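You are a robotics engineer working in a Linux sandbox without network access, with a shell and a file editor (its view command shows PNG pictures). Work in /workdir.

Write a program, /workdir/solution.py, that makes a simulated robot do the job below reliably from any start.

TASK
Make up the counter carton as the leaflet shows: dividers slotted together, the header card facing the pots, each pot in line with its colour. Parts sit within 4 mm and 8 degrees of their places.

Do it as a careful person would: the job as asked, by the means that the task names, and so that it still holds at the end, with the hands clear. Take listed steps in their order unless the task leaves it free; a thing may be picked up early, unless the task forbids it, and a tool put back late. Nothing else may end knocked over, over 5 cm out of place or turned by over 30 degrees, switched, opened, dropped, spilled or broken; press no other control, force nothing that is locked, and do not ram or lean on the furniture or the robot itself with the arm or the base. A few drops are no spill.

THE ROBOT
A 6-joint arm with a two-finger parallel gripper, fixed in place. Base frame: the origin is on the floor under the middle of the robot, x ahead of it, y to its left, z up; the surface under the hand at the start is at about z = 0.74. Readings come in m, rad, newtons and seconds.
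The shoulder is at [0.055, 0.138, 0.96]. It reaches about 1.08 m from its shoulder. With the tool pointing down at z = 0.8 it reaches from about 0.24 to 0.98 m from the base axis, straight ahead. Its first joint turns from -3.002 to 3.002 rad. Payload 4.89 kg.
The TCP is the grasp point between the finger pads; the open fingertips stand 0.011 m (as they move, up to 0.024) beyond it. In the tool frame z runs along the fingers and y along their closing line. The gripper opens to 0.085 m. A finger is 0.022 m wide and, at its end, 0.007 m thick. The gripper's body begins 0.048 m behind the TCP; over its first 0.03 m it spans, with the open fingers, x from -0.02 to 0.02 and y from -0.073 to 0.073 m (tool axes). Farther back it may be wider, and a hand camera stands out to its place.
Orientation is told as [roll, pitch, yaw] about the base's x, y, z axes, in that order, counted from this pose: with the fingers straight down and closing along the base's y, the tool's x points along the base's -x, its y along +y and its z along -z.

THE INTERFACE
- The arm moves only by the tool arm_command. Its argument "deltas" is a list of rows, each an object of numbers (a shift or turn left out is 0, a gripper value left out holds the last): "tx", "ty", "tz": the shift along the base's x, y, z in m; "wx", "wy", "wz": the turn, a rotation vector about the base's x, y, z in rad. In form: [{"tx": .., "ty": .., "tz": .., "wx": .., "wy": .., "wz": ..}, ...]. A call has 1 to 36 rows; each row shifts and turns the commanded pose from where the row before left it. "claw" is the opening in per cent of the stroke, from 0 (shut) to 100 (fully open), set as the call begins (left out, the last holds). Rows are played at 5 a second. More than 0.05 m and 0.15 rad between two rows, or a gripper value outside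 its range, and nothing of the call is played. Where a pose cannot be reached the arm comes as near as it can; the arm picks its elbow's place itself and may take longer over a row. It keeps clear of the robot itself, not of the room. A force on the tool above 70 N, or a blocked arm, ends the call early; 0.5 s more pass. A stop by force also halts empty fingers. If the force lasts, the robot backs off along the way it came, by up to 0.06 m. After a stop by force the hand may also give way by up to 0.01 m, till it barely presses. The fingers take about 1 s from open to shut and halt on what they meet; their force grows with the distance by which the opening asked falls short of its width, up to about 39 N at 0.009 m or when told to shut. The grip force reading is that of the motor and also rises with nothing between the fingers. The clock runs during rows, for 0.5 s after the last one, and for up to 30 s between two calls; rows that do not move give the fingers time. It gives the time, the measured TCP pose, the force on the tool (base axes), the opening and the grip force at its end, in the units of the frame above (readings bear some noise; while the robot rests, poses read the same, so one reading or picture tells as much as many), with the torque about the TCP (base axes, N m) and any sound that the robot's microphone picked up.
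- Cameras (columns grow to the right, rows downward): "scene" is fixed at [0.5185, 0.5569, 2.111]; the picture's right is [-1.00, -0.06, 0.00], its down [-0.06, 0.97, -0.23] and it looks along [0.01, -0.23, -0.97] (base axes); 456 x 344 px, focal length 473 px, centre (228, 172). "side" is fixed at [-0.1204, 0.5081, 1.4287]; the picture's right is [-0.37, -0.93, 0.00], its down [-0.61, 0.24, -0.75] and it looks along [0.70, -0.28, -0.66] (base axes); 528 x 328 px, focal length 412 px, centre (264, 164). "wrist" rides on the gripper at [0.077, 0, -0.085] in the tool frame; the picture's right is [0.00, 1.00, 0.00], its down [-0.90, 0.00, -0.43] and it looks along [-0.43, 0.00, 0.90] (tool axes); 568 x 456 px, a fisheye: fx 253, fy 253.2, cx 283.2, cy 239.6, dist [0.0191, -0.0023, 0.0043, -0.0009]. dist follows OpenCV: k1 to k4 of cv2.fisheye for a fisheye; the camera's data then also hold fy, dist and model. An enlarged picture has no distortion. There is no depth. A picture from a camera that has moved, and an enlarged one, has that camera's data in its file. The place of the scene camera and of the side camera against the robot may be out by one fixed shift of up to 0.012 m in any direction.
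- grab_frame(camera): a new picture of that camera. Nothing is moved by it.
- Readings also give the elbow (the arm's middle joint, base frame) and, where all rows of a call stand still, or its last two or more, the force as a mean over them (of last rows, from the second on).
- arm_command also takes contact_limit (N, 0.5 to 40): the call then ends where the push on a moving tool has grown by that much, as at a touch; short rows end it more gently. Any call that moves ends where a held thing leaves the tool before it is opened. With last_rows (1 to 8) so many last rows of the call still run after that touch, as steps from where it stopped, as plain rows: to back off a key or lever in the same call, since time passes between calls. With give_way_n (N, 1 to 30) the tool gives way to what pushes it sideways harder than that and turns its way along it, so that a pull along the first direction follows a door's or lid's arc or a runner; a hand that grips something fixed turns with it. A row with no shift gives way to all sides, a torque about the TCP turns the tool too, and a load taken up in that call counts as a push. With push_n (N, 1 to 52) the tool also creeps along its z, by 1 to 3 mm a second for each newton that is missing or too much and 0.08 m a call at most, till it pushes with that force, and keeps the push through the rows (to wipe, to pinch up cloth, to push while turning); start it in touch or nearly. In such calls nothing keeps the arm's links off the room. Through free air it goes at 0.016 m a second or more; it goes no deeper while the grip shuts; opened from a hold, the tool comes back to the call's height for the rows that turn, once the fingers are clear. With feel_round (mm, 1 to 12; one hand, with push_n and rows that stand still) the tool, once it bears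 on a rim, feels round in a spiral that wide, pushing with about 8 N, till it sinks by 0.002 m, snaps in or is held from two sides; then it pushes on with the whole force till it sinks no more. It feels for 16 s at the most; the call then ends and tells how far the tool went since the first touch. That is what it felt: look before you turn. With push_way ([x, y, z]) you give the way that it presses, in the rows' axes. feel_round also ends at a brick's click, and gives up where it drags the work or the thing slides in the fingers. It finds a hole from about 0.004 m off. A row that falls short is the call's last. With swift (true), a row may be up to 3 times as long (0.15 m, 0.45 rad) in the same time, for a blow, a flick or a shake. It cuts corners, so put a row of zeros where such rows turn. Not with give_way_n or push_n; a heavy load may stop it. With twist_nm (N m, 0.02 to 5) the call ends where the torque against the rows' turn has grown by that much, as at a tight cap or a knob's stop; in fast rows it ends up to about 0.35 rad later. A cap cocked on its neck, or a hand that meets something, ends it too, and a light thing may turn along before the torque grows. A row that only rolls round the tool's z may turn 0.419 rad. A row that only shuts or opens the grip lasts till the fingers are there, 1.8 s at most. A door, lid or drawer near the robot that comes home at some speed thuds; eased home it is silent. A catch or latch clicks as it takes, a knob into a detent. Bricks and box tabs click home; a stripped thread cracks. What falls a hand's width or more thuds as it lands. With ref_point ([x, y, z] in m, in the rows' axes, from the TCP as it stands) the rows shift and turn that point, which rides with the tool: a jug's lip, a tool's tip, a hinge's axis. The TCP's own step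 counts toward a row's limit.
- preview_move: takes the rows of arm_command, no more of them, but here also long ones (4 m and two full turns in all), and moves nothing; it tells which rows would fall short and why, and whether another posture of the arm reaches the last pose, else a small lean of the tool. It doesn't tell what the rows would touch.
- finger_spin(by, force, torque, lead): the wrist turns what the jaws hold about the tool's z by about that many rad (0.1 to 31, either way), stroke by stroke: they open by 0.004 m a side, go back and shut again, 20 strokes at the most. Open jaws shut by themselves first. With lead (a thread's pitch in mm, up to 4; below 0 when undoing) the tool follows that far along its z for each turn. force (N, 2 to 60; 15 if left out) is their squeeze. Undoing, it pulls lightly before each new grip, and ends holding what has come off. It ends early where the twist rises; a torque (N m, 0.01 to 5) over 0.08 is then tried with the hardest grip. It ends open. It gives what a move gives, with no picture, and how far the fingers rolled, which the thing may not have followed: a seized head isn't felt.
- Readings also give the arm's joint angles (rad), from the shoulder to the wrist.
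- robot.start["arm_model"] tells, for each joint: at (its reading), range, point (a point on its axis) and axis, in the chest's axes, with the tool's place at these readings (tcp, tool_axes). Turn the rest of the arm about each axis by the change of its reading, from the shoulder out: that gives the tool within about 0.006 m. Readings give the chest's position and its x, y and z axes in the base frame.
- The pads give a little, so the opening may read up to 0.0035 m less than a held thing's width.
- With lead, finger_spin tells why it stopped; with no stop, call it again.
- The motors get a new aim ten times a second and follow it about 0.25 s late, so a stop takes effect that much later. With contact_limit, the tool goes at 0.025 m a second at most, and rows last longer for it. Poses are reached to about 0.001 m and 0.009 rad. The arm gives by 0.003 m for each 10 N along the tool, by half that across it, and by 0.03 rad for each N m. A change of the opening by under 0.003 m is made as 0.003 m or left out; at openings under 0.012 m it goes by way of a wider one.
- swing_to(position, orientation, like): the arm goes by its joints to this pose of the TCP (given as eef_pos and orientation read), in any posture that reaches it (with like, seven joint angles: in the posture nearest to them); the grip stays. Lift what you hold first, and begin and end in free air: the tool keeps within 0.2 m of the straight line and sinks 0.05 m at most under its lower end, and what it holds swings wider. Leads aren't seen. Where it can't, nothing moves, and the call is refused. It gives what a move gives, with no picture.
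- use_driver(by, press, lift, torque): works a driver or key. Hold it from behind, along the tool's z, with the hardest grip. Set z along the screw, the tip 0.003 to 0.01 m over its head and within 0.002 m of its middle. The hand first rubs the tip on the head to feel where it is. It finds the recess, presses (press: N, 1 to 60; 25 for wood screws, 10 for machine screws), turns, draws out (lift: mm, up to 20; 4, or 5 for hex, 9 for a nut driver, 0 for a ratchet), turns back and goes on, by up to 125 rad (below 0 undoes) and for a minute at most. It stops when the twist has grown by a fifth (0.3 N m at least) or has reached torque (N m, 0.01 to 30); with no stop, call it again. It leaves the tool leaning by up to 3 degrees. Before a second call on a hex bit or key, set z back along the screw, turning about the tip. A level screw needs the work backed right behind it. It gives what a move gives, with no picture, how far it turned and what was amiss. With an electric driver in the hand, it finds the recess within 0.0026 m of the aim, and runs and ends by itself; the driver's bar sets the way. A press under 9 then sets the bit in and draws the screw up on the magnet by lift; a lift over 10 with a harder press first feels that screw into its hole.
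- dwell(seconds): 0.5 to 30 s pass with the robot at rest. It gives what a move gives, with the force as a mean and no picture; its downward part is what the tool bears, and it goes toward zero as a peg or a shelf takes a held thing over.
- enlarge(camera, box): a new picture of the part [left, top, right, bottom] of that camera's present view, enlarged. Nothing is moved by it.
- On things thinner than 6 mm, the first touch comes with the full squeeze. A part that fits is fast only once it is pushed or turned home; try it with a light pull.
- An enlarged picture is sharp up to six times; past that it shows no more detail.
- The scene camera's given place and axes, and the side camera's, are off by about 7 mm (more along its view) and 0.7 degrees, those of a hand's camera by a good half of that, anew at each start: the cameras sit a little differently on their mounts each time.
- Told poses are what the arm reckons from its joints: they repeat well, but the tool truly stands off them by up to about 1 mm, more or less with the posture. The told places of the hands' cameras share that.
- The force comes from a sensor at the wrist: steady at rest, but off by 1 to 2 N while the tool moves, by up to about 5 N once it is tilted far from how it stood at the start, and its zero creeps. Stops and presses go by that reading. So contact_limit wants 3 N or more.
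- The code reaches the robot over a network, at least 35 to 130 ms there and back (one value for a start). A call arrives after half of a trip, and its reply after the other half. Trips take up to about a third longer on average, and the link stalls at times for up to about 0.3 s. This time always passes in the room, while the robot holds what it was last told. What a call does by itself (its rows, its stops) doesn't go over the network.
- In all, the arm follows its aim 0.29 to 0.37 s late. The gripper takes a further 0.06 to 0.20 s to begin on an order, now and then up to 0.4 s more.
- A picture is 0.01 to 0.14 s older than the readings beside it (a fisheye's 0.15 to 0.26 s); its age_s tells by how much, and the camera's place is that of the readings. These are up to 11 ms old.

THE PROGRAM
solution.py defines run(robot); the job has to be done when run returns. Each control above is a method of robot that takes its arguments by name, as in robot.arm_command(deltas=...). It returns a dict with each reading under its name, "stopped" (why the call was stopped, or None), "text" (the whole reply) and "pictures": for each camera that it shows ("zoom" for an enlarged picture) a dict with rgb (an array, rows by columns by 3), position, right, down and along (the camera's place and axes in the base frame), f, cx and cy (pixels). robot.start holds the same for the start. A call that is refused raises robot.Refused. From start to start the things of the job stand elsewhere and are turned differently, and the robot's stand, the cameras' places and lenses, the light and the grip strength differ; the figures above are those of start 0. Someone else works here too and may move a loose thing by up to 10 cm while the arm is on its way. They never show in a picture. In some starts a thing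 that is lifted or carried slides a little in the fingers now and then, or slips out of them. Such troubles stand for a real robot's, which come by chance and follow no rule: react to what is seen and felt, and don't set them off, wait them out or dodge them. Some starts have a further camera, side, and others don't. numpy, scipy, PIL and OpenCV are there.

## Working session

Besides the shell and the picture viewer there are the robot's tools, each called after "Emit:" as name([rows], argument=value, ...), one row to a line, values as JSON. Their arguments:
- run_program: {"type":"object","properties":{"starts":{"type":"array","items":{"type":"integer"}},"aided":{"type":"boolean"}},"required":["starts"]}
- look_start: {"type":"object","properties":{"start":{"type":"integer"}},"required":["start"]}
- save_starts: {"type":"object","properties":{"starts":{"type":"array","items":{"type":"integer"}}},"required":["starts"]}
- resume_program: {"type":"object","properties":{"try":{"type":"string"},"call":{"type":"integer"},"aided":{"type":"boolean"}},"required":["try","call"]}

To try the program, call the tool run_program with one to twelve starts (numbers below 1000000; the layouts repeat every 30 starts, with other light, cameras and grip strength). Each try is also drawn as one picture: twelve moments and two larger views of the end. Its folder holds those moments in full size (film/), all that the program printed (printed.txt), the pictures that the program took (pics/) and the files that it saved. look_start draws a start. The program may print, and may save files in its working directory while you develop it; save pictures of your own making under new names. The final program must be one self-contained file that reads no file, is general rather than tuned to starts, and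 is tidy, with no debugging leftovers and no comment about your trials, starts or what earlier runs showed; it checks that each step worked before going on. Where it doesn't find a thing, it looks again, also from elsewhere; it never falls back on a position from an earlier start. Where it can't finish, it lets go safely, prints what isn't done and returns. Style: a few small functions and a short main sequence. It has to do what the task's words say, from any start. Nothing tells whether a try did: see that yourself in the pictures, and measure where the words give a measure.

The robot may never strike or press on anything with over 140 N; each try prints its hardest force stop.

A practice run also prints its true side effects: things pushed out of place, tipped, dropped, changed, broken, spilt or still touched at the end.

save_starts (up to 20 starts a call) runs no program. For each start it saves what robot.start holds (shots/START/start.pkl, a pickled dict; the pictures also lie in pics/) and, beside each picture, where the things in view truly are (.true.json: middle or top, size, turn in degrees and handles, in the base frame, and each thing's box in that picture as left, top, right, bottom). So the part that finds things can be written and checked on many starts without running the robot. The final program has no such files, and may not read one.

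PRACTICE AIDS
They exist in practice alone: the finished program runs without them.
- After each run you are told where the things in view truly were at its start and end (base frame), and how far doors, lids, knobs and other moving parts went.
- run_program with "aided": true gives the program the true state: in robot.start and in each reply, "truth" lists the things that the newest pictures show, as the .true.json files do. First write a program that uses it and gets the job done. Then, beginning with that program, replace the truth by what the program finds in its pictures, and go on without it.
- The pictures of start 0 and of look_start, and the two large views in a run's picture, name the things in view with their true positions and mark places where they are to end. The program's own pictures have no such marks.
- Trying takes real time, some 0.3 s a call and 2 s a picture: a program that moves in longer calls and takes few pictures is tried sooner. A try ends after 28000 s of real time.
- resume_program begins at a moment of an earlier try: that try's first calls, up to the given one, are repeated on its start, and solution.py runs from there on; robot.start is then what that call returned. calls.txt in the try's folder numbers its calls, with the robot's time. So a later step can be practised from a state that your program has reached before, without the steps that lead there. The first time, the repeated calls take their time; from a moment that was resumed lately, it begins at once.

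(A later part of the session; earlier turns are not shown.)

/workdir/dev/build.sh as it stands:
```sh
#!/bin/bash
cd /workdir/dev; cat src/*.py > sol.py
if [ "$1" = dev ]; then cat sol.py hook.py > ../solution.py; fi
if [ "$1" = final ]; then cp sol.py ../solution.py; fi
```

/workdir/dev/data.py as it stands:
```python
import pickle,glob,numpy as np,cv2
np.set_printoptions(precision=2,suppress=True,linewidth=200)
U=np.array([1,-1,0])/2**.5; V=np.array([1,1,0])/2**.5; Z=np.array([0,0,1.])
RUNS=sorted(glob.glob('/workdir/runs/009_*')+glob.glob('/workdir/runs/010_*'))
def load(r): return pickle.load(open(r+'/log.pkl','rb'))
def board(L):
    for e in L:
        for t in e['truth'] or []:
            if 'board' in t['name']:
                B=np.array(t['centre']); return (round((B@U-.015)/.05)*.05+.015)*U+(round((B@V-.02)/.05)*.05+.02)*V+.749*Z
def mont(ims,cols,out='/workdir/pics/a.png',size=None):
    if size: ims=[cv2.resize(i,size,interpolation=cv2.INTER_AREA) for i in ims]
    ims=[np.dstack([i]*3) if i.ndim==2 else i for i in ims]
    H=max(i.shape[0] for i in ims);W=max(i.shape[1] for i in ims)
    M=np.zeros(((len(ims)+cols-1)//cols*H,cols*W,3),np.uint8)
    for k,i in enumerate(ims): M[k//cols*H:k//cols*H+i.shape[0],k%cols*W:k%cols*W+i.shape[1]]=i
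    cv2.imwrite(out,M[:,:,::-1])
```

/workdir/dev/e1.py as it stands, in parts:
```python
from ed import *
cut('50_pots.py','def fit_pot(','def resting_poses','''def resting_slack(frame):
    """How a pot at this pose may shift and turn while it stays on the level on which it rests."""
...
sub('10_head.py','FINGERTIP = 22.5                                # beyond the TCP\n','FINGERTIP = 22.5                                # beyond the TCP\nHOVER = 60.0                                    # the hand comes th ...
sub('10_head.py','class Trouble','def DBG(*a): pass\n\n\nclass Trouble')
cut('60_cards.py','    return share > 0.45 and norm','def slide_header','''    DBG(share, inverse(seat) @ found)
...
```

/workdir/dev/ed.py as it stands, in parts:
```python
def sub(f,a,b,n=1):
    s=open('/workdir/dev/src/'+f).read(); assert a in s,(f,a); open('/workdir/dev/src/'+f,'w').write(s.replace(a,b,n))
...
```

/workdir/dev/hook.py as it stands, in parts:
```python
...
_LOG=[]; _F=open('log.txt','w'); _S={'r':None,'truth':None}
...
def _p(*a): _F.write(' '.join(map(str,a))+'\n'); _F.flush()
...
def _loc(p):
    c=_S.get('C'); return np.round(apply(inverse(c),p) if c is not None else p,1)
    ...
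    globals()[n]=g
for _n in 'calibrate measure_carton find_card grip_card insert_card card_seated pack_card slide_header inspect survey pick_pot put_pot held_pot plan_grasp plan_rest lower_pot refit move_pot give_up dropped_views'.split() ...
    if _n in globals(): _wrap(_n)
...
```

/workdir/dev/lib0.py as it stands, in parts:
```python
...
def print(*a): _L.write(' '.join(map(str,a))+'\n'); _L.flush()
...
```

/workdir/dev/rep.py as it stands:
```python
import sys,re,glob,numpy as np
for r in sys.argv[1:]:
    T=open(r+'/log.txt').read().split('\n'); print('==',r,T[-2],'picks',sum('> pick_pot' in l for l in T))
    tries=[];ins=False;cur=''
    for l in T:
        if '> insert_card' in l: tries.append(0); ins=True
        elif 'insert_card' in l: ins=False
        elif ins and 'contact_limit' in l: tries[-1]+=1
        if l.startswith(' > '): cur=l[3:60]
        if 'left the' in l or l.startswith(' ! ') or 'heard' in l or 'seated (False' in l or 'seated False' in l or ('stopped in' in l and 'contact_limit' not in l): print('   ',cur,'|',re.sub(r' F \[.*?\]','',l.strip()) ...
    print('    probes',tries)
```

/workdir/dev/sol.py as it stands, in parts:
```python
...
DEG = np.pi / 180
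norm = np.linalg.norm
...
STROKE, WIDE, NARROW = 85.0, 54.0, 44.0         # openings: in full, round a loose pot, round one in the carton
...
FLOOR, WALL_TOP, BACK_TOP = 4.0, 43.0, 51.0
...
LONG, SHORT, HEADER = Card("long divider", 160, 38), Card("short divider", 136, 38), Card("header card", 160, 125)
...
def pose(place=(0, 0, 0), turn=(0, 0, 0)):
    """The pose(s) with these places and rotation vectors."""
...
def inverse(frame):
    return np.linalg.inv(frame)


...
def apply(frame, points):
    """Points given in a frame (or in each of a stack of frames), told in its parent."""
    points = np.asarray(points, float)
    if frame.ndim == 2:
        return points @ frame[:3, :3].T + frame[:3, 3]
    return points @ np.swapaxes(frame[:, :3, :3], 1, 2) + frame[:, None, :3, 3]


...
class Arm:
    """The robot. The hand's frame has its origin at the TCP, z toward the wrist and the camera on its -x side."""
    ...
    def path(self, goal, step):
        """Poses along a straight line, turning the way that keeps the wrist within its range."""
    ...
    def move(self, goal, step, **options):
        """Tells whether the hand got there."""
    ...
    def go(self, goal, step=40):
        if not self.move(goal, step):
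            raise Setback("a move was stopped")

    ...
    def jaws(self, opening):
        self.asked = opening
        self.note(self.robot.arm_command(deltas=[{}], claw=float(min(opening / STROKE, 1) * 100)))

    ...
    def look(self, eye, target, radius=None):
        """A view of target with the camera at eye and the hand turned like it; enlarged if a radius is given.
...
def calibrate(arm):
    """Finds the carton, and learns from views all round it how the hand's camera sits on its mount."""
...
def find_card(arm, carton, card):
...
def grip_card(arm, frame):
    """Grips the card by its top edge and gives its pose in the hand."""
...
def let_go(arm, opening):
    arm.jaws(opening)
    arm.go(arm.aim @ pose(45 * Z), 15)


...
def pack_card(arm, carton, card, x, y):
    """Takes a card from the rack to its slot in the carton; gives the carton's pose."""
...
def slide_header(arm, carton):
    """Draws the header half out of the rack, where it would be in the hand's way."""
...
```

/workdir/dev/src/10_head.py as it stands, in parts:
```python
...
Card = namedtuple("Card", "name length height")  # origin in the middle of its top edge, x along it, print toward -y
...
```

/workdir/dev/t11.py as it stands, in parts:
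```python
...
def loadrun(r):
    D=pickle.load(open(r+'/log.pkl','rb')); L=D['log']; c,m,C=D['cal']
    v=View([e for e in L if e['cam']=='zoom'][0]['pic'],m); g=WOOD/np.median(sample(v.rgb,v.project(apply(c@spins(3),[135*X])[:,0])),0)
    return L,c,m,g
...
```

Emit:
run_program(starts=[100,101,102,103,104,105], aided=true)

```text
start 100: the program ran to its end; ended at 259 s after 174 calls; force stops 0; side effects: none; picture: runs/015_start100/film.png
truly, at the start (base frame, m): long divider middle [0.499, 0.548, 0.768], turned -135.0 degrees; short divider middle [0.534, 0.513, 0.768], turned -135.0 degrees; long divider middle [0.428, 0.619, 0.768], turned -135.0 degrees; short divider middle [0.463, 0.583, 0.768], turned -135.0 degrees; red bolt pot middle [0.536, 0.348, 0.779], turned -109.0 degrees; red bolt pot middle [0.853, 0.351, 0.779], turned 143.0 degrees; red bolt pot middle [0.677, 0.262, 0.779], turned 54.0 degrees; blue nut pot middle [0.699, 0.129, 0.779], turned -137.0 degrees; blue nut pot middle [0.588, 0.25, 0.779], turned -135.0 degrees; blue nut pot middle [0.762, 0.192, 0.779], turned -26.0 degrees; yellow washer pot middle [0.636, 0.593, 0.779], turned -42.0 degrees; yellow washer pot middle [0.791, 0.016, 0.779], turned -161.0 degrees; yellow washer pot middle [0.929, 0.066, 0.758], turned 42.0 degrees; header card middle [0.39, 0.656, 0.811], turned 45.0 degrees
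truly, at the end (base frame, m): long divider middle [0.674, 0.441, 0.772], turned 135.0 degrees; short divider middle [0.677, 0.405, 0.772], turned -135.0 degrees; long divider middle [0.641, 0.408, 0.772], turned 135.0 degrees; short divider middle [0.638, 0.444, 0.772], turned -135.0 degrees; red bolt pot middle [0.536, 0.348, 0.779], turned -109.0 degrees; red bolt pot middle [0.853, 0.351, 0.779], turned 143.0 degrees; red bolt pot middle [0.677, 0.262, 0.779], turned 54.0 degrees; blue nut pot middle [0.699, 0.129, 0.779], turned -137.0 degrees; blue nut pot middle [0.588, 0.25, 0.779], turned -135.0 degrees; blue nut pot middle [0.762, 0.192, 0.779], turned -26.0 degrees; yellow washer pot middle [0.636, 0.593, 0.779], turned -42.0 degrees; yellow washer pot middle [0.791, 0.016, 0.779], turned -161.0 degrees; yellow washer pot middle [0.929, 0.066, 0.758], turned 42.0 degrees; header card middle [0.559, 0.575, 0.785], turned 35.0 degrees; counter carton middle [0.66, 0.427, 0.774], turned -45.0 degrees; carton kit board middle [0.626, 0.392, 0.754], turned -45.0 degrees
n travel
    self.go(at_height(goal, height))
    ~~~~~~~^^^^^^^^^^^^^^^^^^^^^^^^^
  File "solution.py", line 305, in go
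    raise Setback("a move was stopped")
<run_path>.Setback: a move was stopped

start 101: the program ran to its end; ended at 67 s after 48 calls; force stops 0; side effects: none; picture: runs/015_start101/film.png
truly, at the start (base frame, m): long divider middle [0.569, 0.336, 0.768], turned -135.0 degrees; short divider middle [0.605, 0.301, 0.768], turned -135.0 degrees; long divider middle [0.499, 0.407, 0.768], turned -135.0 degrees; short divider middle [0.534, 0.371, 0.768], turned -135.0 degrees; red bolt pot middle [0.939, -0.197, 0.758], turned 45.0 degrees; red bolt pot middle [0.794, -0.129, 0.779], turned 24.0 degrees; red bolt pot middle [0.718, -0.057, 0.779], turned 151.0 degrees; blue nut pot middle [0.928, -0.068, 0.779], turned 122.0 degrees; blue nut pot middle [1.042, -0.001, 0.779], turned -171.0 degrees; blue nut pot middle [0.692, 0.011, 0.779], turned 78.0 degrees; yellow washer pot middle [0.834, 0.07, 0.779], turned -57.0 degrees; yellow washer pot middle [0.603, 0.146, 0.779], turned 97.0 degrees; yellow washer pot middle [1.033, 0.152, 0.759], turned 125.0 degrees; header card middle [0.461, 0.444, 0.811], turned 45.0 degrees
truly, at the end (base frame, m): long divider middle [0.569, 0.335, 0.768], turned -135.0 degrees; short divider middle [0.605, 0.301, 0.768], turned -135.0 degrees; long divider middle [0.499, 0.407, 0.768], turned -135.0 degrees; short divider middle [0.534, 0.371, 0.768], turned -135.0 degrees; red bolt pot middle [0.939, -0.197, 0.758], turned 45.0 degrees; red bolt pot middle [0.794, -0.129, 0.779], turned 24.0 degrees; red bolt pot middle [0.718, -0.057, 0.779], turned 151.0 degrees; blue nut pot middle [0.928, -0.068, 0.779], turned 122.0 degrees; blue nut pot middle [1.042, -0.001, 0.779], turned -171.0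 degrees; blue nut pot middle [0.692, 0.011, 0.779], turned 78.0 degrees; yellow washer pot middle [0.834, 0.07, 0.779], turned -57.0 degrees; yellow washer pot middle [0.603, 0.146, 0.779], turned 97.0 degrees; yellow washer pot middle [1.033, 0.152, 0.759], turned 125.0 degrees; header card middle [0.461, 0.444, 0.811], turned 45.0 degrees; counter carton middle [0.731, 0.215, 0.774], turned -45.0 degrees; carton kit board middle [0.697, 0.18, 0.754], turned -45.0 degrees
k_card
    arm.go(arm.aim @ pose(25 * Z), 8)
    ~~~~~~^^^^^^^^^^^^^^^^^^^^^^^^^^^
  File "solution.py", line 305, in go
    raise Setback("a move was stopped")
<run_path>.Setback: a move was stopped

start 102: the program ran to its end; ended at 312 s after 204 calls; force stops 0; side effects: none; picture: runs/015_start102/film.png
truly, at the start (base frame, m): long divider middle [0.534, 0.513, 0.768], turned -135.0 degrees; short divider middle [0.569, 0.477, 0.768], turned -135.0 degrees; long divider middle [0.463, 0.583, 0.768], turned -135.0 degrees; short divider middle [0.499, 0.548, 0.768], turned -135.0 degrees; red bolt pot middle [0.769, 0.177, 0.779], turned 144.0 degrees; red bolt pot middle [0.872, 0.023, 0.779], turned -55.0 degrees; red bolt pot middle [0.826, 0.423, 0.779], turned -147.0 degrees; blue nut pot middle [0.999, 0.247, 0.779], turned 124.0 degrees; blue nut pot middle [0.943, 0.295, 0.779], turned -46.0 degrees; blue nut pot middle [0.779, 0.056, 0.779], turned -39.0 degrees; yellow washer pot middle [0.869, 0.124, 0.779], turned 121.0 degrees; yellow washer pot middle [0.649, 0.232, 0.779], turned 5.0 degrees; yellow washer pot middle [0.883, 0.231, 0.779], turned 79.0 degrees; header card middle [0.426, 0.621, 0.811], turned 45.0 degrees
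truly, at the end (base frame, m): long divider middle [0.71, 0.406, 0.772], turned 135.0 degrees; short divider middle [0.713, 0.37, 0.772], turned -135.0 degrees; long divider middle [0.677, 0.373, 0.772], turned 135.0 degrees; short divider middle [0.673, 0.409, 0.772], turned -135.0 degrees; red bolt pot middle [0.769, 0.177, 0.779], turned 144.0 degrees; red bolt pot middle [0.872, 0.023, 0.779], turned -55.0 degrees; red bolt pot middle [0.826, 0.423, 0.779], turned -147.0 degrees; blue nut pot middle [0.999, 0.247, 0.779], turned 124.0 degrees; blue nut pot middle [0.943, 0.295, 0.779], turned -46.0 degrees; blue nut pot middle [0.779, 0.056, 0.779], turned -39.0 degrees; yellow washer pot middle [0.869, 0.124, 0.779], turned 121.0 degrees; yellow washer pot middle [0.649, 0.232, 0.779], turned 5.0 degrees; yellow washer pot middle [0.883, 0.231, 0.779], turned 79.0 degrees; header card middle [0.745, 0.441, 0.815], turned -45.0 degrees; counter carton middle [0.696, 0.392, 0.774], turned -45.0 degrees; carton kit board middle [0.661, 0.357, 0.754], turned -45.0 degrees

start 103: the program ran to its end; ended at 307 s after 212 calls; force stops 0; side effects: none; picture: runs/015_start103/film.png
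truly, at the start (base frame, m): long divider middle [0.534, 0.371, 0.768], turned -135.0 degrees; short divider middle [0.569, 0.336, 0.768], turned -135.0 degrees; long divider middle [0.463, 0.442, 0.768], turned -135.0 degrees; short divider middle [0.499, 0.407, 0.768], turned -135.0 degrees; red bolt pot middle [0.707, -0.044, 0.779], turned -38.0 degrees; red bolt pot middle [0.863, 0.221, 0.779], turned -127.0 degrees; red bolt pot middle [0.625, 0.091, 0.779], turned 60.0 degrees; blue nut pot middle [0.812, -0.136, 0.779], turned -140.0 degrees; blue nut pot middle [1.011, 0.173, 0.758], turned 134.0 degrees; blue nut pot middle [0.772, -0.008, 0.779], turned 100.0 degrees; yellow washer pot middle [0.895, -0.095, 0.779], turned 102.0 degrees; yellow washer pot middle [1.048, -0.029, 0.758], turned 48.0 degrees; yellow washer pot middle [0.712, 0.071, 0.779], turned -14.0 degrees; header card middle [0.426, 0.479, 0.811], turned 45.0 degrees; counter carton middle [0.696, 0.25, 0.774], turned -45.0 degrees; carton kit board middle [0.661, 0.216, 0.754], turned -45.0 degrees
truly, at the end (base frame, m): long divider middle [0.709, 0.264, 0.772], turned 135.0 degrees; short divider middle [0.711, 0.229, 0.772], turned -135.0 degrees; long divider middle [0.675, 0.231, 0.772], turned 135.0 degrees; short divider middle [0.672, 0.267, 0.772], turned -135.0 degrees; red bolt pot middle [0.707, -0.044, 0.779], turned -38.0 degrees; red bolt pot middle [0.863, 0.221, 0.779], turned -127.0 degrees; red bolt pot middle [0.625, 0.091, 0.779], turned 60.0 degrees; blue nut pot middle [0.812, -0.136, 0.779], turned -140.0 degrees; blue nut pot middle [1.011, 0.173, 0.758], turned 134.0 degrees; blue nut pot middle [0.772, -0.008, 0.779], turned 100.0 degrees; yellow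 washer pot middle [0.895, -0.095, 0.779], turned 102.0 degrees; yellow washer pot middle [1.048, -0.029, 0.758], turned 48.0 degrees; yellow washer pot middle [0.712, 0.071, 0.779], turned -14.0 degrees; header card middle [0.745, 0.3, 0.815], turned -45.0 degrees; counter carton middle [0.695, 0.25, 0.774], turned -45.0 degrees; carton kit board middle [0.661, 0.216, 0.754], turned -45.0 degrees

start 104: the program ran to its end; ended at 276 s after 182 calls; force stops 0; side effects: none; picture: runs/015_start104/film.png
truly, at the start (base frame, m): long divider middle [0.463, 0.371, 0.768], turned -135.0 degrees; short divider middle [0.499, 0.336, 0.768], turned -135.0 degrees; long divider middle [0.392, 0.442, 0.768], turned -135.0 degrees; short divider middle [0.428, 0.407, 0.768], turned -135.0 degrees; red bolt pot middle [0.82, -0.001, 0.779], turned 71.0 degrees; red bolt pot middle [0.817, 0.102, 0.779], turned 42.0 degrees; red bolt pot middle [0.581, 0.071, 0.779], turned 132.0 degrees; blue nut pot middle [0.81, -0.19, 0.758], turned -131.0 degrees; blue nut pot middle [0.709, 0.149, 0.779], turned -14.0 degrees; blue nut pot middle [0.715, -0.103, 0.779], turned 129.0 degrees; yellow washer pot middle [0.629, -0.045, 0.779], turned -83.0 degrees; yellow washer pot middle [0.523, 0.126, 0.779], turned 179.0 degrees; yellow washer pot middle [0.939, 0.093, 0.779], turned 147.0 degrees; header card middle [0.355, 0.479, 0.811], turned 45.0 degrees; carton kit board middle [0.59, 0.216, 0.754], turned -45.0 degrees; counter carton middle [0.625, 0.25, 0.774], turned -45.0 degrees
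truly, at the end (base frame, m): long divider middle [0.638, 0.264, 0.772], turned 135.0 degrees; short divider middle [0.641, 0.228, 0.772], turned -135.0 degrees; long divider middle [0.605, 0.231, 0.772], turned 135.0 degrees; short divider middle [0.602, 0.266, 0.772], turned -135.0 degrees; red bolt pot middle [0.82, -0.001, 0.779], turned 71.0 degrees; red bolt pot middle [0.817, 0.102, 0.779], turned 42.0 degrees; red bolt pot middle [0.581, 0.071, 0.779], turned 132.0 degrees; blue nut pot middle [0.81, -0.19, 0.758], turned -131.0 degrees; blue nut pot middle [0.709, 0.149, 0.779], turned -14.0 degrees; blue nut pot middle [0.715, -0.103, 0.779], turned 129.0 degrees; yellow washer pot middle [0.629, -0.045, 0.779], turned -83.0 degrees; yellow washer pot middle [0.523, 0.126, 0.779], turned 179.0 degrees; yellow washer pot middle [0.939, 0.093, 0.779], turned 147.0 degrees; header card middle [0.675, 0.3, 0.815], turned -45.0 degrees; counter carton middle [0.625, 0.25, 0.774], turned -45.0 degrees; carton kit board middle [0.59, 0.216, 0.754], turned -45.0 degrees

start 105: the program ran to its end; ended at 295 s after 199 calls; force stops 0; side effects: none; picture: runs/015_start105/film.png
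truly, at the start (base frame, m): long divider middle [0.499, 0.336, 0.768], turned -135.0 degrees; short divider middle [0.534, 0.301, 0.768], turned -135.0 degrees; long divider middle [0.428, 0.407, 0.768], turned -135.0 degrees; short divider middle [0.463, 0.371, 0.768], turned -135.0 degrees; red bolt pot middle [0.767, 0.269, 0.779], turned -126.0 degrees; red bolt pot middle [0.996, 0.116, 0.758], turned -43.0 degrees; red bolt pot middle [0.517, 0.107, 0.779], turned -17.0 degrees; blue nut pot middle [0.718, -0.117, 0.779], turned 164.0 degrees; blue nut pot middle [0.822, 0.069, 0.779], turned 25.0 degrees; blue nut pot middle [0.825, -0.087, 0.779], turned 102.0 degrees; yellow washer pot middle [0.617, 0.389, 0.779], turned -38.0 degrees; yellow washer pot middle [0.691, 0.032, 0.779], turned -120.0 degrees; yellow washer pot middle [0.871, -0.124, 0.779], turned -132.0 degrees; header card middle [0.39, 0.444, 0.811], turned 45.0 degrees
truly, at the end (base frame, m): long divider middle [0.674, 0.23, 0.772], turned 135.0 degrees; short divider middle [0.677, 0.193, 0.772], turned -135.0 degrees; long divider middle [0.641, 0.196, 0.772], turned 135.0 degrees; short divider middle [0.637, 0.232, 0.772], turned -135.0 degrees; red bolt pot middle [0.766, 0.269, 0.779], turned -126.0 degrees; red bolt pot middle [0.996, 0.116, 0.758], turned -43.0 degrees; red bolt pot middle [0.517, 0.107, 0.779], turned -17.0 degrees; blue nut pot middle [0.718, -0.117, 0.779], turned 164.0 degrees; blue nut pot middle [0.822, 0.069, 0.779], turned 25.0 degrees; blue nut pot middle [0.825, -0.087, 0.779], turned 102.0 degrees; yellow washer pot middle [0.617, 0.389, 0.779], turned -38.0 degrees; yellow washer pot middle [0.691, 0.032, 0.779], turned -120.0 degrees; yellow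 washer pot middle [0.871, -0.124, 0.779], turned -132.0 degrees; header card middle [0.71, 0.266, 0.815], turned -45.0 degrees; counter carton middle [0.66, 0.215, 0.774], turned -45.0 degrees; carton kit board middle [0.626, 0.18, 0.754], turned -45.0 degrees
```

```bash
cd /workdir/dev; python3 - <<'E'
s=open('e1.py').read(); s='from ed import *\n'+s[s.index("sub('10_head.py','class Trouble'"):].replace("sub('10_head.py','class Trouble'","sub('20_geom.py','class Trouble'"); exec(s)
E
./build.sh dev; cd ..; python3 dev/rep.py runs/015_*; ls runs/015_start100/film; cat runs/015_start10[25]/log.txt | grep "< card_seated"
```

```text
== runs/015_start100 clock 259.4 picks 0
    pack_card (<[-1.  -1.1  0.3] [ 0.  0. -0.]>, header card, | #174 {} [-113.3   34.8  225.8] gap 0.0 stopped in row 7: the held thing left the tool; the commande
    pack_card (<[-1.  -1.1  0.3] [ 0.  0. -0.]>, header card, | ! pack_card Setback('a move was stopped')
    probes [1, 1, 1, 1]
== runs/015_start101 clock 66.8 picks 0
    pack_card (<[ 0.2  0.1 -0.4] [0.  0.  0.1]>, long divider | #48 {} [-199.8  -24.6   66.1] gap 0.0 stopped in row 6: the held thing left the tool; the commande
    pack_card (<[ 0.2  0.1 -0.4] [0.  0.  0.1]>, long divider | ! pack_card Setback('a move was stopped')
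    probes []
== runs/015_start102 clock 312.3 picks 0
    probes [1, 1, 1, 1, 1]
== runs/015_start103 clock 306.6 picks 0
    probes [1, 1, 1, 1, 2]
== runs/015_start104 clock 276.0 picks 0
    probes [1, 1, 1, 1, 1]
== runs/015_start105 clock 295.4 picks 0
    pack_card (<[-1.2  0.3 -0. ] [0.  0.  0.1]>, header card, | < card_seated (False, 0.80, <[-0.3  2.3 -2.7] [-1.1 -0.2 -0.2]>) 0.1s
    probes [1, 1, 1, 1, 2]
00_0s.png
01_13s.png
02_32s.png
03_54s.png
04_70s.png
05_87s.png
06_107s.png
07_127s.png
08_152s.png
09_191s.png
10_224s.png
11_259s.png
   < card_seated (True, 0.74, <[-0.   0.1 -0.4] [ 0.1  0.2 -0.1]>) 0.1s
   < card_seated (True, 0.74, <[-0.   0.4 -1.4] [0.  0.2 0.1]>) 0.1s
   < card_seated (True, 0.79, <[-0.  -0.2  1.1] [ 0.1 -0.  -0.1]>) 0.1s
   < card_seated (True, 0.90, <[0.  0.4 1.9] [ 0.1  0.  -0.3]>) 0.1s
   < card_seated (True, 0.79, <[ 0.2 -1.8 -1.5] [ 1.2 -0.1 -0. ]>) 0.1s
   < card_seated (True, 0.95, <[0.  0.6 0.2] [ 0.1  0.1 -0. ]>) 0.1s
   < card_seated (True, 0.96, <[-0.   0.7 -1.8] [0.  0.2 0. ]>) 0.1s
   < card_seated (True, 1.00, <[0.  0.1 0. ] [ 0.  -0.1 -0.1]>) 0.1s
   < card_seated (True, 1.00, <[-0.   0.3  1.1] [ 0.  -0.   0.2]>) 0.1s
   < card_seated (False, 0.80, <[-0.3  2.3 -2.7] [-1.1 -0.2 -0.2]>) 0.1s
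```

View /workdir/runs/015_start100/film.png

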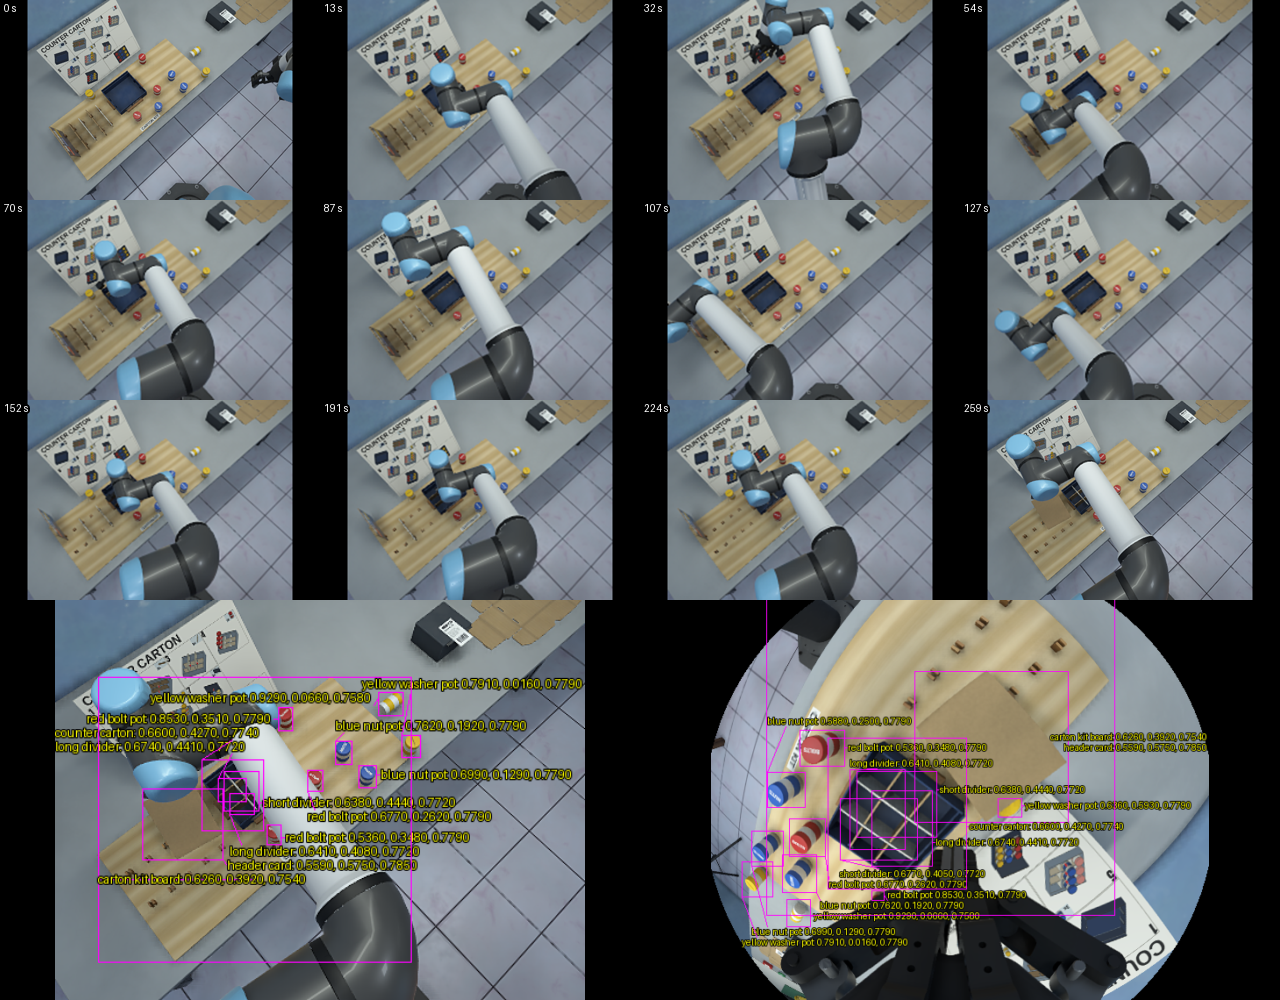

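```bash
cd /workdir/dev; cat > drop1.py <<'E'


def overview(arm, carton):
    arm.jaws(STROKE)
    eyes = [carton @ pose((x, y, 360), 90 * DEG * Z) for x, y in ((-380, -40), (-230, 90), (-150, -170), (-60, 90), (80, -40))]
    return [arm.look(eye, apply(eye, -360 * Z)) for eye in eyes]


def dropped_views(arm, carton, card, p):
    for x, y in ((-130, 0), (0, -130), (130, 0), (0, 70)):
        arm.look(carton @ pose(p + (x, y, 290), 90 * DEG * Z), apply(carton, p), 125)


def run(robot):
    import os
    R = np.random.default_rng(int.from_bytes(os.urandom(4), 'big'))
    arm = Arm(robot)
    carton = calibrate(arm)
    first = R.integers(0, 4)
    for k, (card, x, y) in enumerate(((LONG, 0, 23.5), (LONG, 0, -23.5), (SHORT, 27.5, 0), (SHORT, -27.5, 0), (HEADER, 0, 74))):
        try:
            if k == 0: slide_header(arm, carton)
            if k < first:
                carton = pack_card(arm, carton, card, x, y); continue
            yaw = 90 * DEG * (card is SHORT)
            seat = carton @ pose((x, y, FLOOR + card.height), yaw * Z)
            racked = find_card(arm, carton, card)
            overview(arm, carton)
            before = [t['centre'] for t in _S['truth'] if t['name'] == card.name]
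            held = grip_card(arm, racked)
            f = R.uniform(-0.2, 1.1)
            if f < 0:
                arm.go(arm.aim @ pose(R.uniform(20, 60) * Z), 10)
                arm.move(arm.aim @ pose(20 * Z), 10, claw=12.0)
            else:
                arm.go(arm.aim @ pose(68 * Z), 10)
                P = arm.path(seat @ pose(64 * Z) @ inverse(held), 20)
                i = min(int(f * len(P)), len(P) - 1)
                arm.go(P[i], 25)
                arm.move(P[min(i + 3, len(P) - 1)], 25, claw=12.0)
        except Setback as e:
            pass
        except Trouble as e:
            continue
        let_go(arm, 30)
        overview(arm, carton)
        t = max([t for t in _S['truth'] if t['name'] == card.name], key=lambda t: min(norm(np.subtract(t['centre'], b)) for b in before))
        _p('DROPPED', card.name, _loc(1000 * np.array(t['centre'])), t['tilt'], t['yaw'])
        dropped_views(arm, carton, card, _loc(1000 * np.array(t['centre'])))
        _LOG[-1]['drop'] = (tuple(card), t, racked)
E
sed -i 's/give_up dropped_views/give_up dropped_views overview/' hook.py; ./build.sh; cat sol.py drop1.py hook.py > ../solution.py; python3 -m py_compile ../solution.py && echo ok
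```

```text
ok
```

Emit:
run_program(starts=[0,1,2,3,4,6], aided=true)

```text
start 0: the program ran to its end; ended at 345 s after 218 calls; force stops 0; side effects: none; picture: runs/016_start0/film.png
truly, at the start (base frame, m): long divider middle [0.428, 0.407, 0.768], turned -135.0 degrees; short divider middle [0.463, 0.371, 0.768], turned -135.0 degrees; long divider middle [0.357, 0.477, 0.768], turned -135.0 degrees; short divider middle [0.392, 0.442, 0.768], turned -135.0 degrees; red bolt pot middle [0.472, 0.13, 0.779], turned -66.0 degrees; red bolt pot middle [0.903, 0.108, 0.779], turned 21.0 degrees; red bolt pot middle [0.667, 0.142, 0.779], turned 16.0 degrees; blue nut pot middle [0.645, -0.04, 0.779], turned 98.0 degrees; blue nut pot middle [0.728, 0.11, 0.779], turned -14.0 degrees; blue nut pot middle [0.706, 0.03, 0.779], turned -25.0 degrees; yellow washer pot middle [0.746, 0.202, 0.779], turned -33.0 degrees; yellow washer pot middle [0.823, 0.066, 0.779], turned 140.0 degrees; yellow washer pot middle [0.546, 0.099, 0.779], turned -99.0 degrees; header card middle [0.32, 0.515, 0.811], turned 45.0 degrees; carton kit board middle [0.555, 0.251, 0.754], turned -45.0 degrees; counter carton middle [0.589, 0.285, 0.774], turned -45.0 degrees
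truly, at the end (base frame, m): long divider middle [0.603, 0.3, 0.772], turned 135.0 degrees; short divider middle [0.606, 0.263, 0.772], turned -135.0 degrees; long divider middle [0.569, 0.266, 0.772], turned 135.0 degrees; short divider middle [0.496, 0.359, 0.75], turned -136.0 degrees; red bolt pot middle [0.472, 0.13, 0.779], turned -66.0 degrees; red bolt pot middle [0.903, 0.108, 0.779], turned 21.0 degrees; red bolt pot middle [0.667, 0.142, 0.779], turned 16.0 degrees; blue nut pot middle [0.645, -0.04, 0.779], turned 98.0 degrees; blue nut pot middle [0.728, 0.11, 0.779], turned -14.0 degrees; blue nut pot middle [0.706, 0.03, 0.779], turned -25.0 degrees; yellow washer pot middle [0.746, 0.202, 0.779], turned -33.0 degrees; yellow washer pot middle [0.823, 0.066, 0.779], turned 140.0 degrees; yellow washer pot middle [0.546, 0.099, 0.779], turned -99.0 degrees; header card middle [0.639, 0.334, 0.815], turned -45.0 degrees; carton leaflet middle [0.748, 0.521, 0.873], turned -48.0 degrees; counter carton middle [0.589, 0.285, 0.774], turned -45.0 degrees

start 1: the program ran to its end; ended at 360 s after 246 calls; force stops 0; side effects: none; picture: runs/016_start1/film.png
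truly, at the start (base frame, m): long divider middle [0.428, 0.477, 0.768], turned -135.0 degrees; short divider middle [0.463, 0.442, 0.768], turned -135.0 degrees; long divider middle [0.357, 0.548, 0.768], turned -135.0 degrees; short divider middle [0.392, 0.513, 0.768], turned -135.0 degrees; red bolt pot middle [0.694, 0.206, 0.779], turned 116.0 degrees; red bolt pot middle [0.881, 0.178, 0.779], turned 117.0 degrees; red bolt pot middle [0.618, 0.071, 0.779], turned -162.0 degrees; blue nut pot middle [0.729, -0.029, 0.779], turned -129.0 degrees; blue nut pot middle [0.498, 0.156, 0.779], turned 85.0 degrees; blue nut pot middle [0.847, 0.239, 0.779], turned 165.0 degrees; yellow washer pot middle [0.823, 0.051, 0.779], turned -69.0 degrees; yellow washer pot middle [0.494, 0.257, 0.779], turned -91.0 degrees; yellow washer pot middle [0.612, 0.189, 0.779], turned -18.0 degrees; header card middle [0.32, 0.585, 0.811], turned 45.0 degrees; carton kit board middle [0.555, 0.322, 0.754], turned -45.0 degrees
truly, at the end (base frame, m): long divider middle [0.603, 0.372, 0.772], turned 135.0 degrees; short divider middle [0.605, 0.335, 0.772], turned -135.0 degrees; long divider middle [0.57, 0.338, 0.772], turned 135.0 degrees; short divider middle [0.567, 0.375, 0.772], turned -135.0 degrees; red bolt pot middle [0.694, 0.206, 0.779], turned 116.0 degrees; red bolt pot middle [0.881, 0.178, 0.779], turned 117.0 degrees; red bolt pot middle [0.618, 0.071, 0.779], turned -162.0 degrees; blue nut pot middle [0.729, -0.029, 0.779], turned -129.0 degrees; blue nut pot middle [0.498, 0.156, 0.779], turned 85.0 degrees; blue nut pot middle [0.847, 0.239, 0.779], turned 165.0 degrees; yellow washer pot middle [0.823, 0.051, 0.779], turned -69.0 degrees; yellow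 washer pot middle [0.494, 0.257, 0.779], turned -91.0 degrees; yellow washer pot middle [0.612, 0.189, 0.779], turned -18.0 degrees; header card middle [0.417, 0.677, 0.817], turned 45.0 degrees; carton leaflet middle [0.759, 0.561, 0.873], turned -41.0 degrees

start 2: the program ran to its end; ended at 331 s after 215 calls; force stops 0; side effects: none; picture: runs/016_start2/film.png
truly, at the start (base frame, m): long divider middle [0.605, 0.371, 0.768], turned -135.0 degrees; short divider middle [0.64, 0.336, 0.768], turned -135.0 degrees; long divider middle [0.534, 0.442, 0.768], turned -135.0 degrees; short divider middle [0.569, 0.407, 0.768], turned -135.0 degrees; red bolt pot middle [0.643, 0.148, 0.779], turned -10.0 degrees; red bolt pot middle [0.948, 0.105, 0.779], turned -108.0 degrees; red bolt pot middle [0.718, 0.12, 0.779], turned -32.0 degrees; blue nut pot middle [0.784, 0.006, 0.779], turned -163.0 degrees; blue nut pot middle [0.712, 0.03, 0.779], turned -107.0 degrees; blue nut pot middle [0.823, -0.089, 0.779], turned -78.0 degrees; yellow washer pot middle [0.916, 0.223, 0.779], turned 41.0 degrees; yellow washer pot middle [0.864, -0.147, 0.779], turned -105.0 degrees; yellow washer pot middle [0.998, -0.149, 0.759], turned -137.0 degrees; header card middle [0.496, 0.479, 0.811], turned 45.0 degrees; carton kit board middle [0.732, 0.216, 0.754], turned -45.0 degrees; counter carton middle [0.766, 0.25, 0.774], turned -45.0 degrees
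truly, at the end (base frame, m): long divider middle [0.78, 0.265, 0.772], turned 135.0 degrees; short divider middle [0.639, 0.335, 0.768], turned -135.0 degrees; long divider middle [0.747, 0.231, 0.772], turned 135.0 degrees; short divider middle [0.783, 0.229, 0.772], turned -135.0 degrees; red bolt pot middle [0.643, 0.149, 0.779], turned -10.0 degrees; red bolt pot middle [0.948, 0.105, 0.779], turned -108.0 degrees; red bolt pot middle [0.718, 0.12, 0.779], turned -32.0 degrees; blue nut pot middle [0.784, 0.006, 0.779], turned -163.0 degrees; blue nut pot middle [0.712, 0.03, 0.779], turned -107.0 degrees; blue nut pot middle [0.823, -0.089, 0.779], turned -78.0 degrees; yellow washer pot middle [0.916, 0.223, 0.779], turned 41.0 degrees; yellow washer pot middle [0.864, -0.147, 0.779], turned -105.0 degrees; yellow washer pot middle [0.998, -0.149, 0.759], turned -137.0 degrees; header card middle [0.816, 0.299, 0.815], turned -45.0 degrees; carton leaflet middle [0.992, 0.374, 0.873], turned -44.0 degrees; counter carton middle [0.766, 0.25, 0.774], turned -45.0 degrees

start 3: the program ran to its end; ended at 367 s after 270 calls; force stops 0; side effects: none; picture: runs/016_start3/film.png
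truly, at the start (base frame, m): long divider middle [0.463, 0.301, 0.768], turned -135.0 degrees; short divider middle [0.499, 0.265, 0.768], turned -135.0 degrees; long divider middle [0.392, 0.371, 0.768], turned -135.0 degrees; short divider middle [0.428, 0.336, 0.768], turned -135.0 degrees; red bolt pot middle [0.922, -0.144, 0.758], turned 45.0 degrees; red bolt pot middle [0.751, -0.041, 0.779], turned 72.0 degrees; red bolt pot middle [0.478, 0.075, 0.779], turned -108.0 degrees; blue nut pot middle [0.688, -0.097, 0.779], turned 12.0 degrees; blue nut pot middle [0.66, 0.013, 0.779], turned 169.0 degrees; blue nut pot middle [0.599, -0.063, 0.779], turned -80.0 degrees; yellow washer pot middle [0.773, 0.185, 0.779], turned -40.0 degrees; yellow washer pot middle [0.547, -0.011, 0.779], turned 81.0 degrees; yellow washer pot middle [0.714, -0.187, 0.779], turned 3.0 degrees; header card middle [0.355, 0.409, 0.811], turned 45.0 degrees; carton kit board middle [0.59, 0.145, 0.754], turned -45.0 degrees; counter carton middle [0.625, 0.179, 0.774], turned -45.0 degrees
truly, at the end (base frame, m): long divider middle [0.614, 0.169, 0.754], turned 167.0 degrees; short divider middle [0.499, 0.265, 0.768], turned -135.0 degrees; long divider middle [0.534, 0.226, 0.793], turned 164.0 degrees; short divider middle [0.428, 0.336, 0.768], turned -135.0 degrees; red bolt pot middle [0.922, -0.144, 0.758], turned 45.0 degrees; red bolt pot middle [0.751, -0.041, 0.779], turned 72.0 degrees; red bolt pot middle [0.478, 0.075, 0.779], turned -108.0 degrees; blue nut pot middle [0.688, -0.097, 0.779], turned 12.0 degrees; blue nut pot middle [0.66, 0.013, 0.779], turned 169.0 degrees; blue nut pot middle [0.599, -0.063, 0.779], turned -80.0 degrees; yellow washer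 pot middle [0.773, 0.185, 0.779], turned -40.0 degrees; yellow washer pot middle [0.547, -0.011, 0.779], turned 81.0 degrees; yellow washer pot middle [0.714, -0.187, 0.779], turned 3.0 degrees; header card middle [0.449, 0.497, 0.817], turned 45.0 degrees; carton leaflet middle [0.827, 0.375, 0.873], turned -42.0 degrees

start 4: the program ran to its end; ended at 327 s after 220 calls; force stops 0; side effects: none; picture: runs/016_start4/film.png
truly, at the start (base frame, m): long divider middle [0.499, 0.336, 0.768], turned -135.0 degrees; short divider middle [0.534, 0.301, 0.768], turned -135.0 degrees; long divider middle [0.428, 0.407, 0.768], turned -135.0 degrees; short divider middle [0.463, 0.371, 0.768], turned -135.0 degrees; red bolt pot middle [0.96, -0.11, 0.758], turned -135.0 degrees; red bolt pot middle [0.997, 0.041, 0.779], turned -71.0 degrees; red bolt pot middle [0.626, 0.006, 0.779], turned 162.0 degrees; blue nut pot middle [0.76, 0.132, 0.779], turned -65.0 degrees; blue nut pot middle [0.892, 0.031, 0.779], turned -56.0 degrees; blue nut pot middle [0.559, 0.081, 0.779], turned -51.0 degrees; yellow washer pot middle [0.74, 0.063, 0.779], turned -55.0 degrees; yellow washer pot middle [0.499, 0.109, 0.779], turned 92.0 degrees; yellow washer pot middle [0.702, -0.122, 0.779], turned 22.0 degrees; header card middle [0.39, 0.444, 0.811], turned 45.0 degrees; carton kit board middle [0.626, 0.18, 0.754], turned -45.0 degrees; counter carton middle [0.66, 0.215, 0.774], turned -45.0 degrees
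truly, at the end (base frame, m): long divider middle [0.675, 0.229, 0.772], turned 135.0 degrees; short divider middle [0.677, 0.193, 0.772], turned -135.0 degrees; long divider middle [0.641, 0.196, 0.772], turned 134.0 degrees; short divider middle [0.626, 0.245, 0.79], turned -135.0 degrees; red bolt pot middle [0.96, -0.11, 0.758], turned -135.0 degrees; red bolt pot middle [0.997, 0.041, 0.779], turned -71.0 degrees; red bolt pot middle [0.626, 0.006, 0.779], turned 162.0 degrees; blue nut pot middle [0.76, 0.132, 0.779], turned -65.0 degrees; blue nut pot middle [0.892, 0.031, 0.779], turned -56.0 degrees; blue nut pot middle [0.559, 0.081, 0.779], turned -51.0 degrees; yellow washer pot middle [0.74, 0.063, 0.779], turned -55.0 degrees; yellow washer pot middle [0.499, 0.109, 0.779], turned 92.0 degrees; yellow washer pot middle [0.702, -0.122, 0.779], turned 22.0 degrees; header card middle [0.481, 0.539, 0.817], turned 45.0 degrees; carton leaflet middle [0.836, 0.431, 0.873], turned -41.0 degrees

start 6: the program ran to its end; ended at 331 s after 219 calls; force stops 0; side effects: none; picture: runs/016_start6/film.png
truly, at the start (base frame, m): long divider middle [0.428, 0.336, 0.768], turned -135.0 degrees; short divider middle [0.463, 0.301, 0.768], turned -135.0 degrees; long divider middle [0.357, 0.407, 0.768], turned -135.0 degrees; short divider middle [0.392, 0.371, 0.768], turned -135.0 degrees; red bolt pot middle [0.736, -0.142, 0.779], turned 37.0 degrees; red bolt pot middle [0.909, 0.006, 0.779], turned 15.0 degrees; red bolt pot middle [0.877, 0.085, 0.779], turned 15.0 degrees; blue nut pot middle [0.655, -0.153, 0.779], turned 12.0 degrees; blue nut pot middle [0.733, 0.0, 0.779], turned -151.0 degrees; blue nut pot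 middle [0.778, 0.124, 0.779], turned 20.0 degrees; yellow washer pot middle [0.609, -0.093, 0.779], turned 84.0 degrees; yellow washer pot middle [0.53, 0.055, 0.779], turned -29.0 degrees; yellow washer pot middle [0.627, 0.004, 0.779], turned -65.0 degrees; header card middle [0.32, 0.444, 0.811], turned 45.0 degrees
truly, at the end (base frame, m): long divider middle [0.603, 0.228, 0.772], turned 135.0 degrees; short divider middle [0.606, 0.193, 0.772], turned -135.0 degrees; long divider middle [0.57, 0.195, 0.772], turned 135.0 degrees; short divider middle [0.568, 0.231, 0.772], turned -135.0 degrees; red bolt pot middle [0.736, -0.142, 0.779], turned 37.0 degrees; red bolt pot middle [0.909, 0.006, 0.779], turned 15.0 degrees; red bolt pot middle [0.877, 0.085, 0.779], turned 15.0 degrees; blue nut pot middle [0.656, -0.151, 0.779], turned 12.0 degrees; blue nut pot middle [0.733, 0.0, 0.779], turned -151.0 degrees; blue nut pot middle [0.778, 0.124, 0.779], turned 20.0 degrees; yellow washer pot middle [0.609, -0.093, 0.779], turned 84.0 degrees; yellow washer pot middle [0.53, 0.055, 0.779], turned -29.0 degrees; yellow washer pot middle [0.627, 0.004, 0.779], turned -65.0 degrees; header card middle [0.534, 0.332, 0.788], turned -5.0 degrees; carton leaflet middle [0.711, 0.456, 0.873], turned -40.0 degrees; counter carton middle [0.589, 0.215, 0.774], turned -45.0 degrees
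```

```bash
cd /workdir/dev; grep -h "DROPPED\|left the" ../runs/016_*/log.txt | cut -c1-100; cat > t14.py <<'E'
from t11 import *
def drops(pat='../runs/016_*'):
    for r in sorted(glob.glob(pat)):
        L,c,m,g=loadrun(r)
        for i,e in enumerate(L):
            if 'drop' in e:
                ov=[x for x in L[:i] if x['tag']=='overview'][-10:]
                yield dict(r=r,c=c,m=m,g=g,ref=ov[:5],now=ov[5:],close=L[i-3:i+1],card=Card(*e['drop'][0]),t=e['drop'][1],racked=e['drop'][2])
if __name__=='__main__':
    D=list(drops()); pickle.dump(D,open('drops.pkl','wb'))
    mont([d['close'][1]['pic']['rgb'] for d in D],5,size=(330,330)); print(D[0]['close'][1]['pic']['rgb'].shape)
E
python3 t14.py
```

```text
DROPPED short divider [-118.1  -10.4    1. ] 90 -136.0
DROPPED header card [ 0.7 73.  66. ] 1 -45.0
DROPPED short divider [-29.2   1.1  23. ] 0 -135.0
DROPPED header card [-348.8  108.6   68. ] 11 45.0
DROPPED short divider [-150.   -26.3   19. ] 0 -135.0
DROPPED header card [ 0.6 73.4 66. ] 1 -45.0
DROPPED long divider [-37.8  -9.2  30. ] 97 159.0
DROPPED long divider [-108.5  -27.6   47. ] 104 164.0
DROPPED short divider [-149.5  -24.8   19. ] 3 -135.0
DROPPED short divider [-149.5  -24.8   19. ] 2 -135.0
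DROPPED header card [-348.9  103.9   68. ] 12 45.0
DROPPED short divider [-45.6   0.9  41. ] 0 -135.0
DROPPED header card [-356.   106.2   68. ] 12 45.0
DROPPED short divider [-26.7  -0.   23. ] 0 -135.0
DROPPED header card [-122.2   47.4   39. ] 85 -5.0
(568, 568, 3)
```

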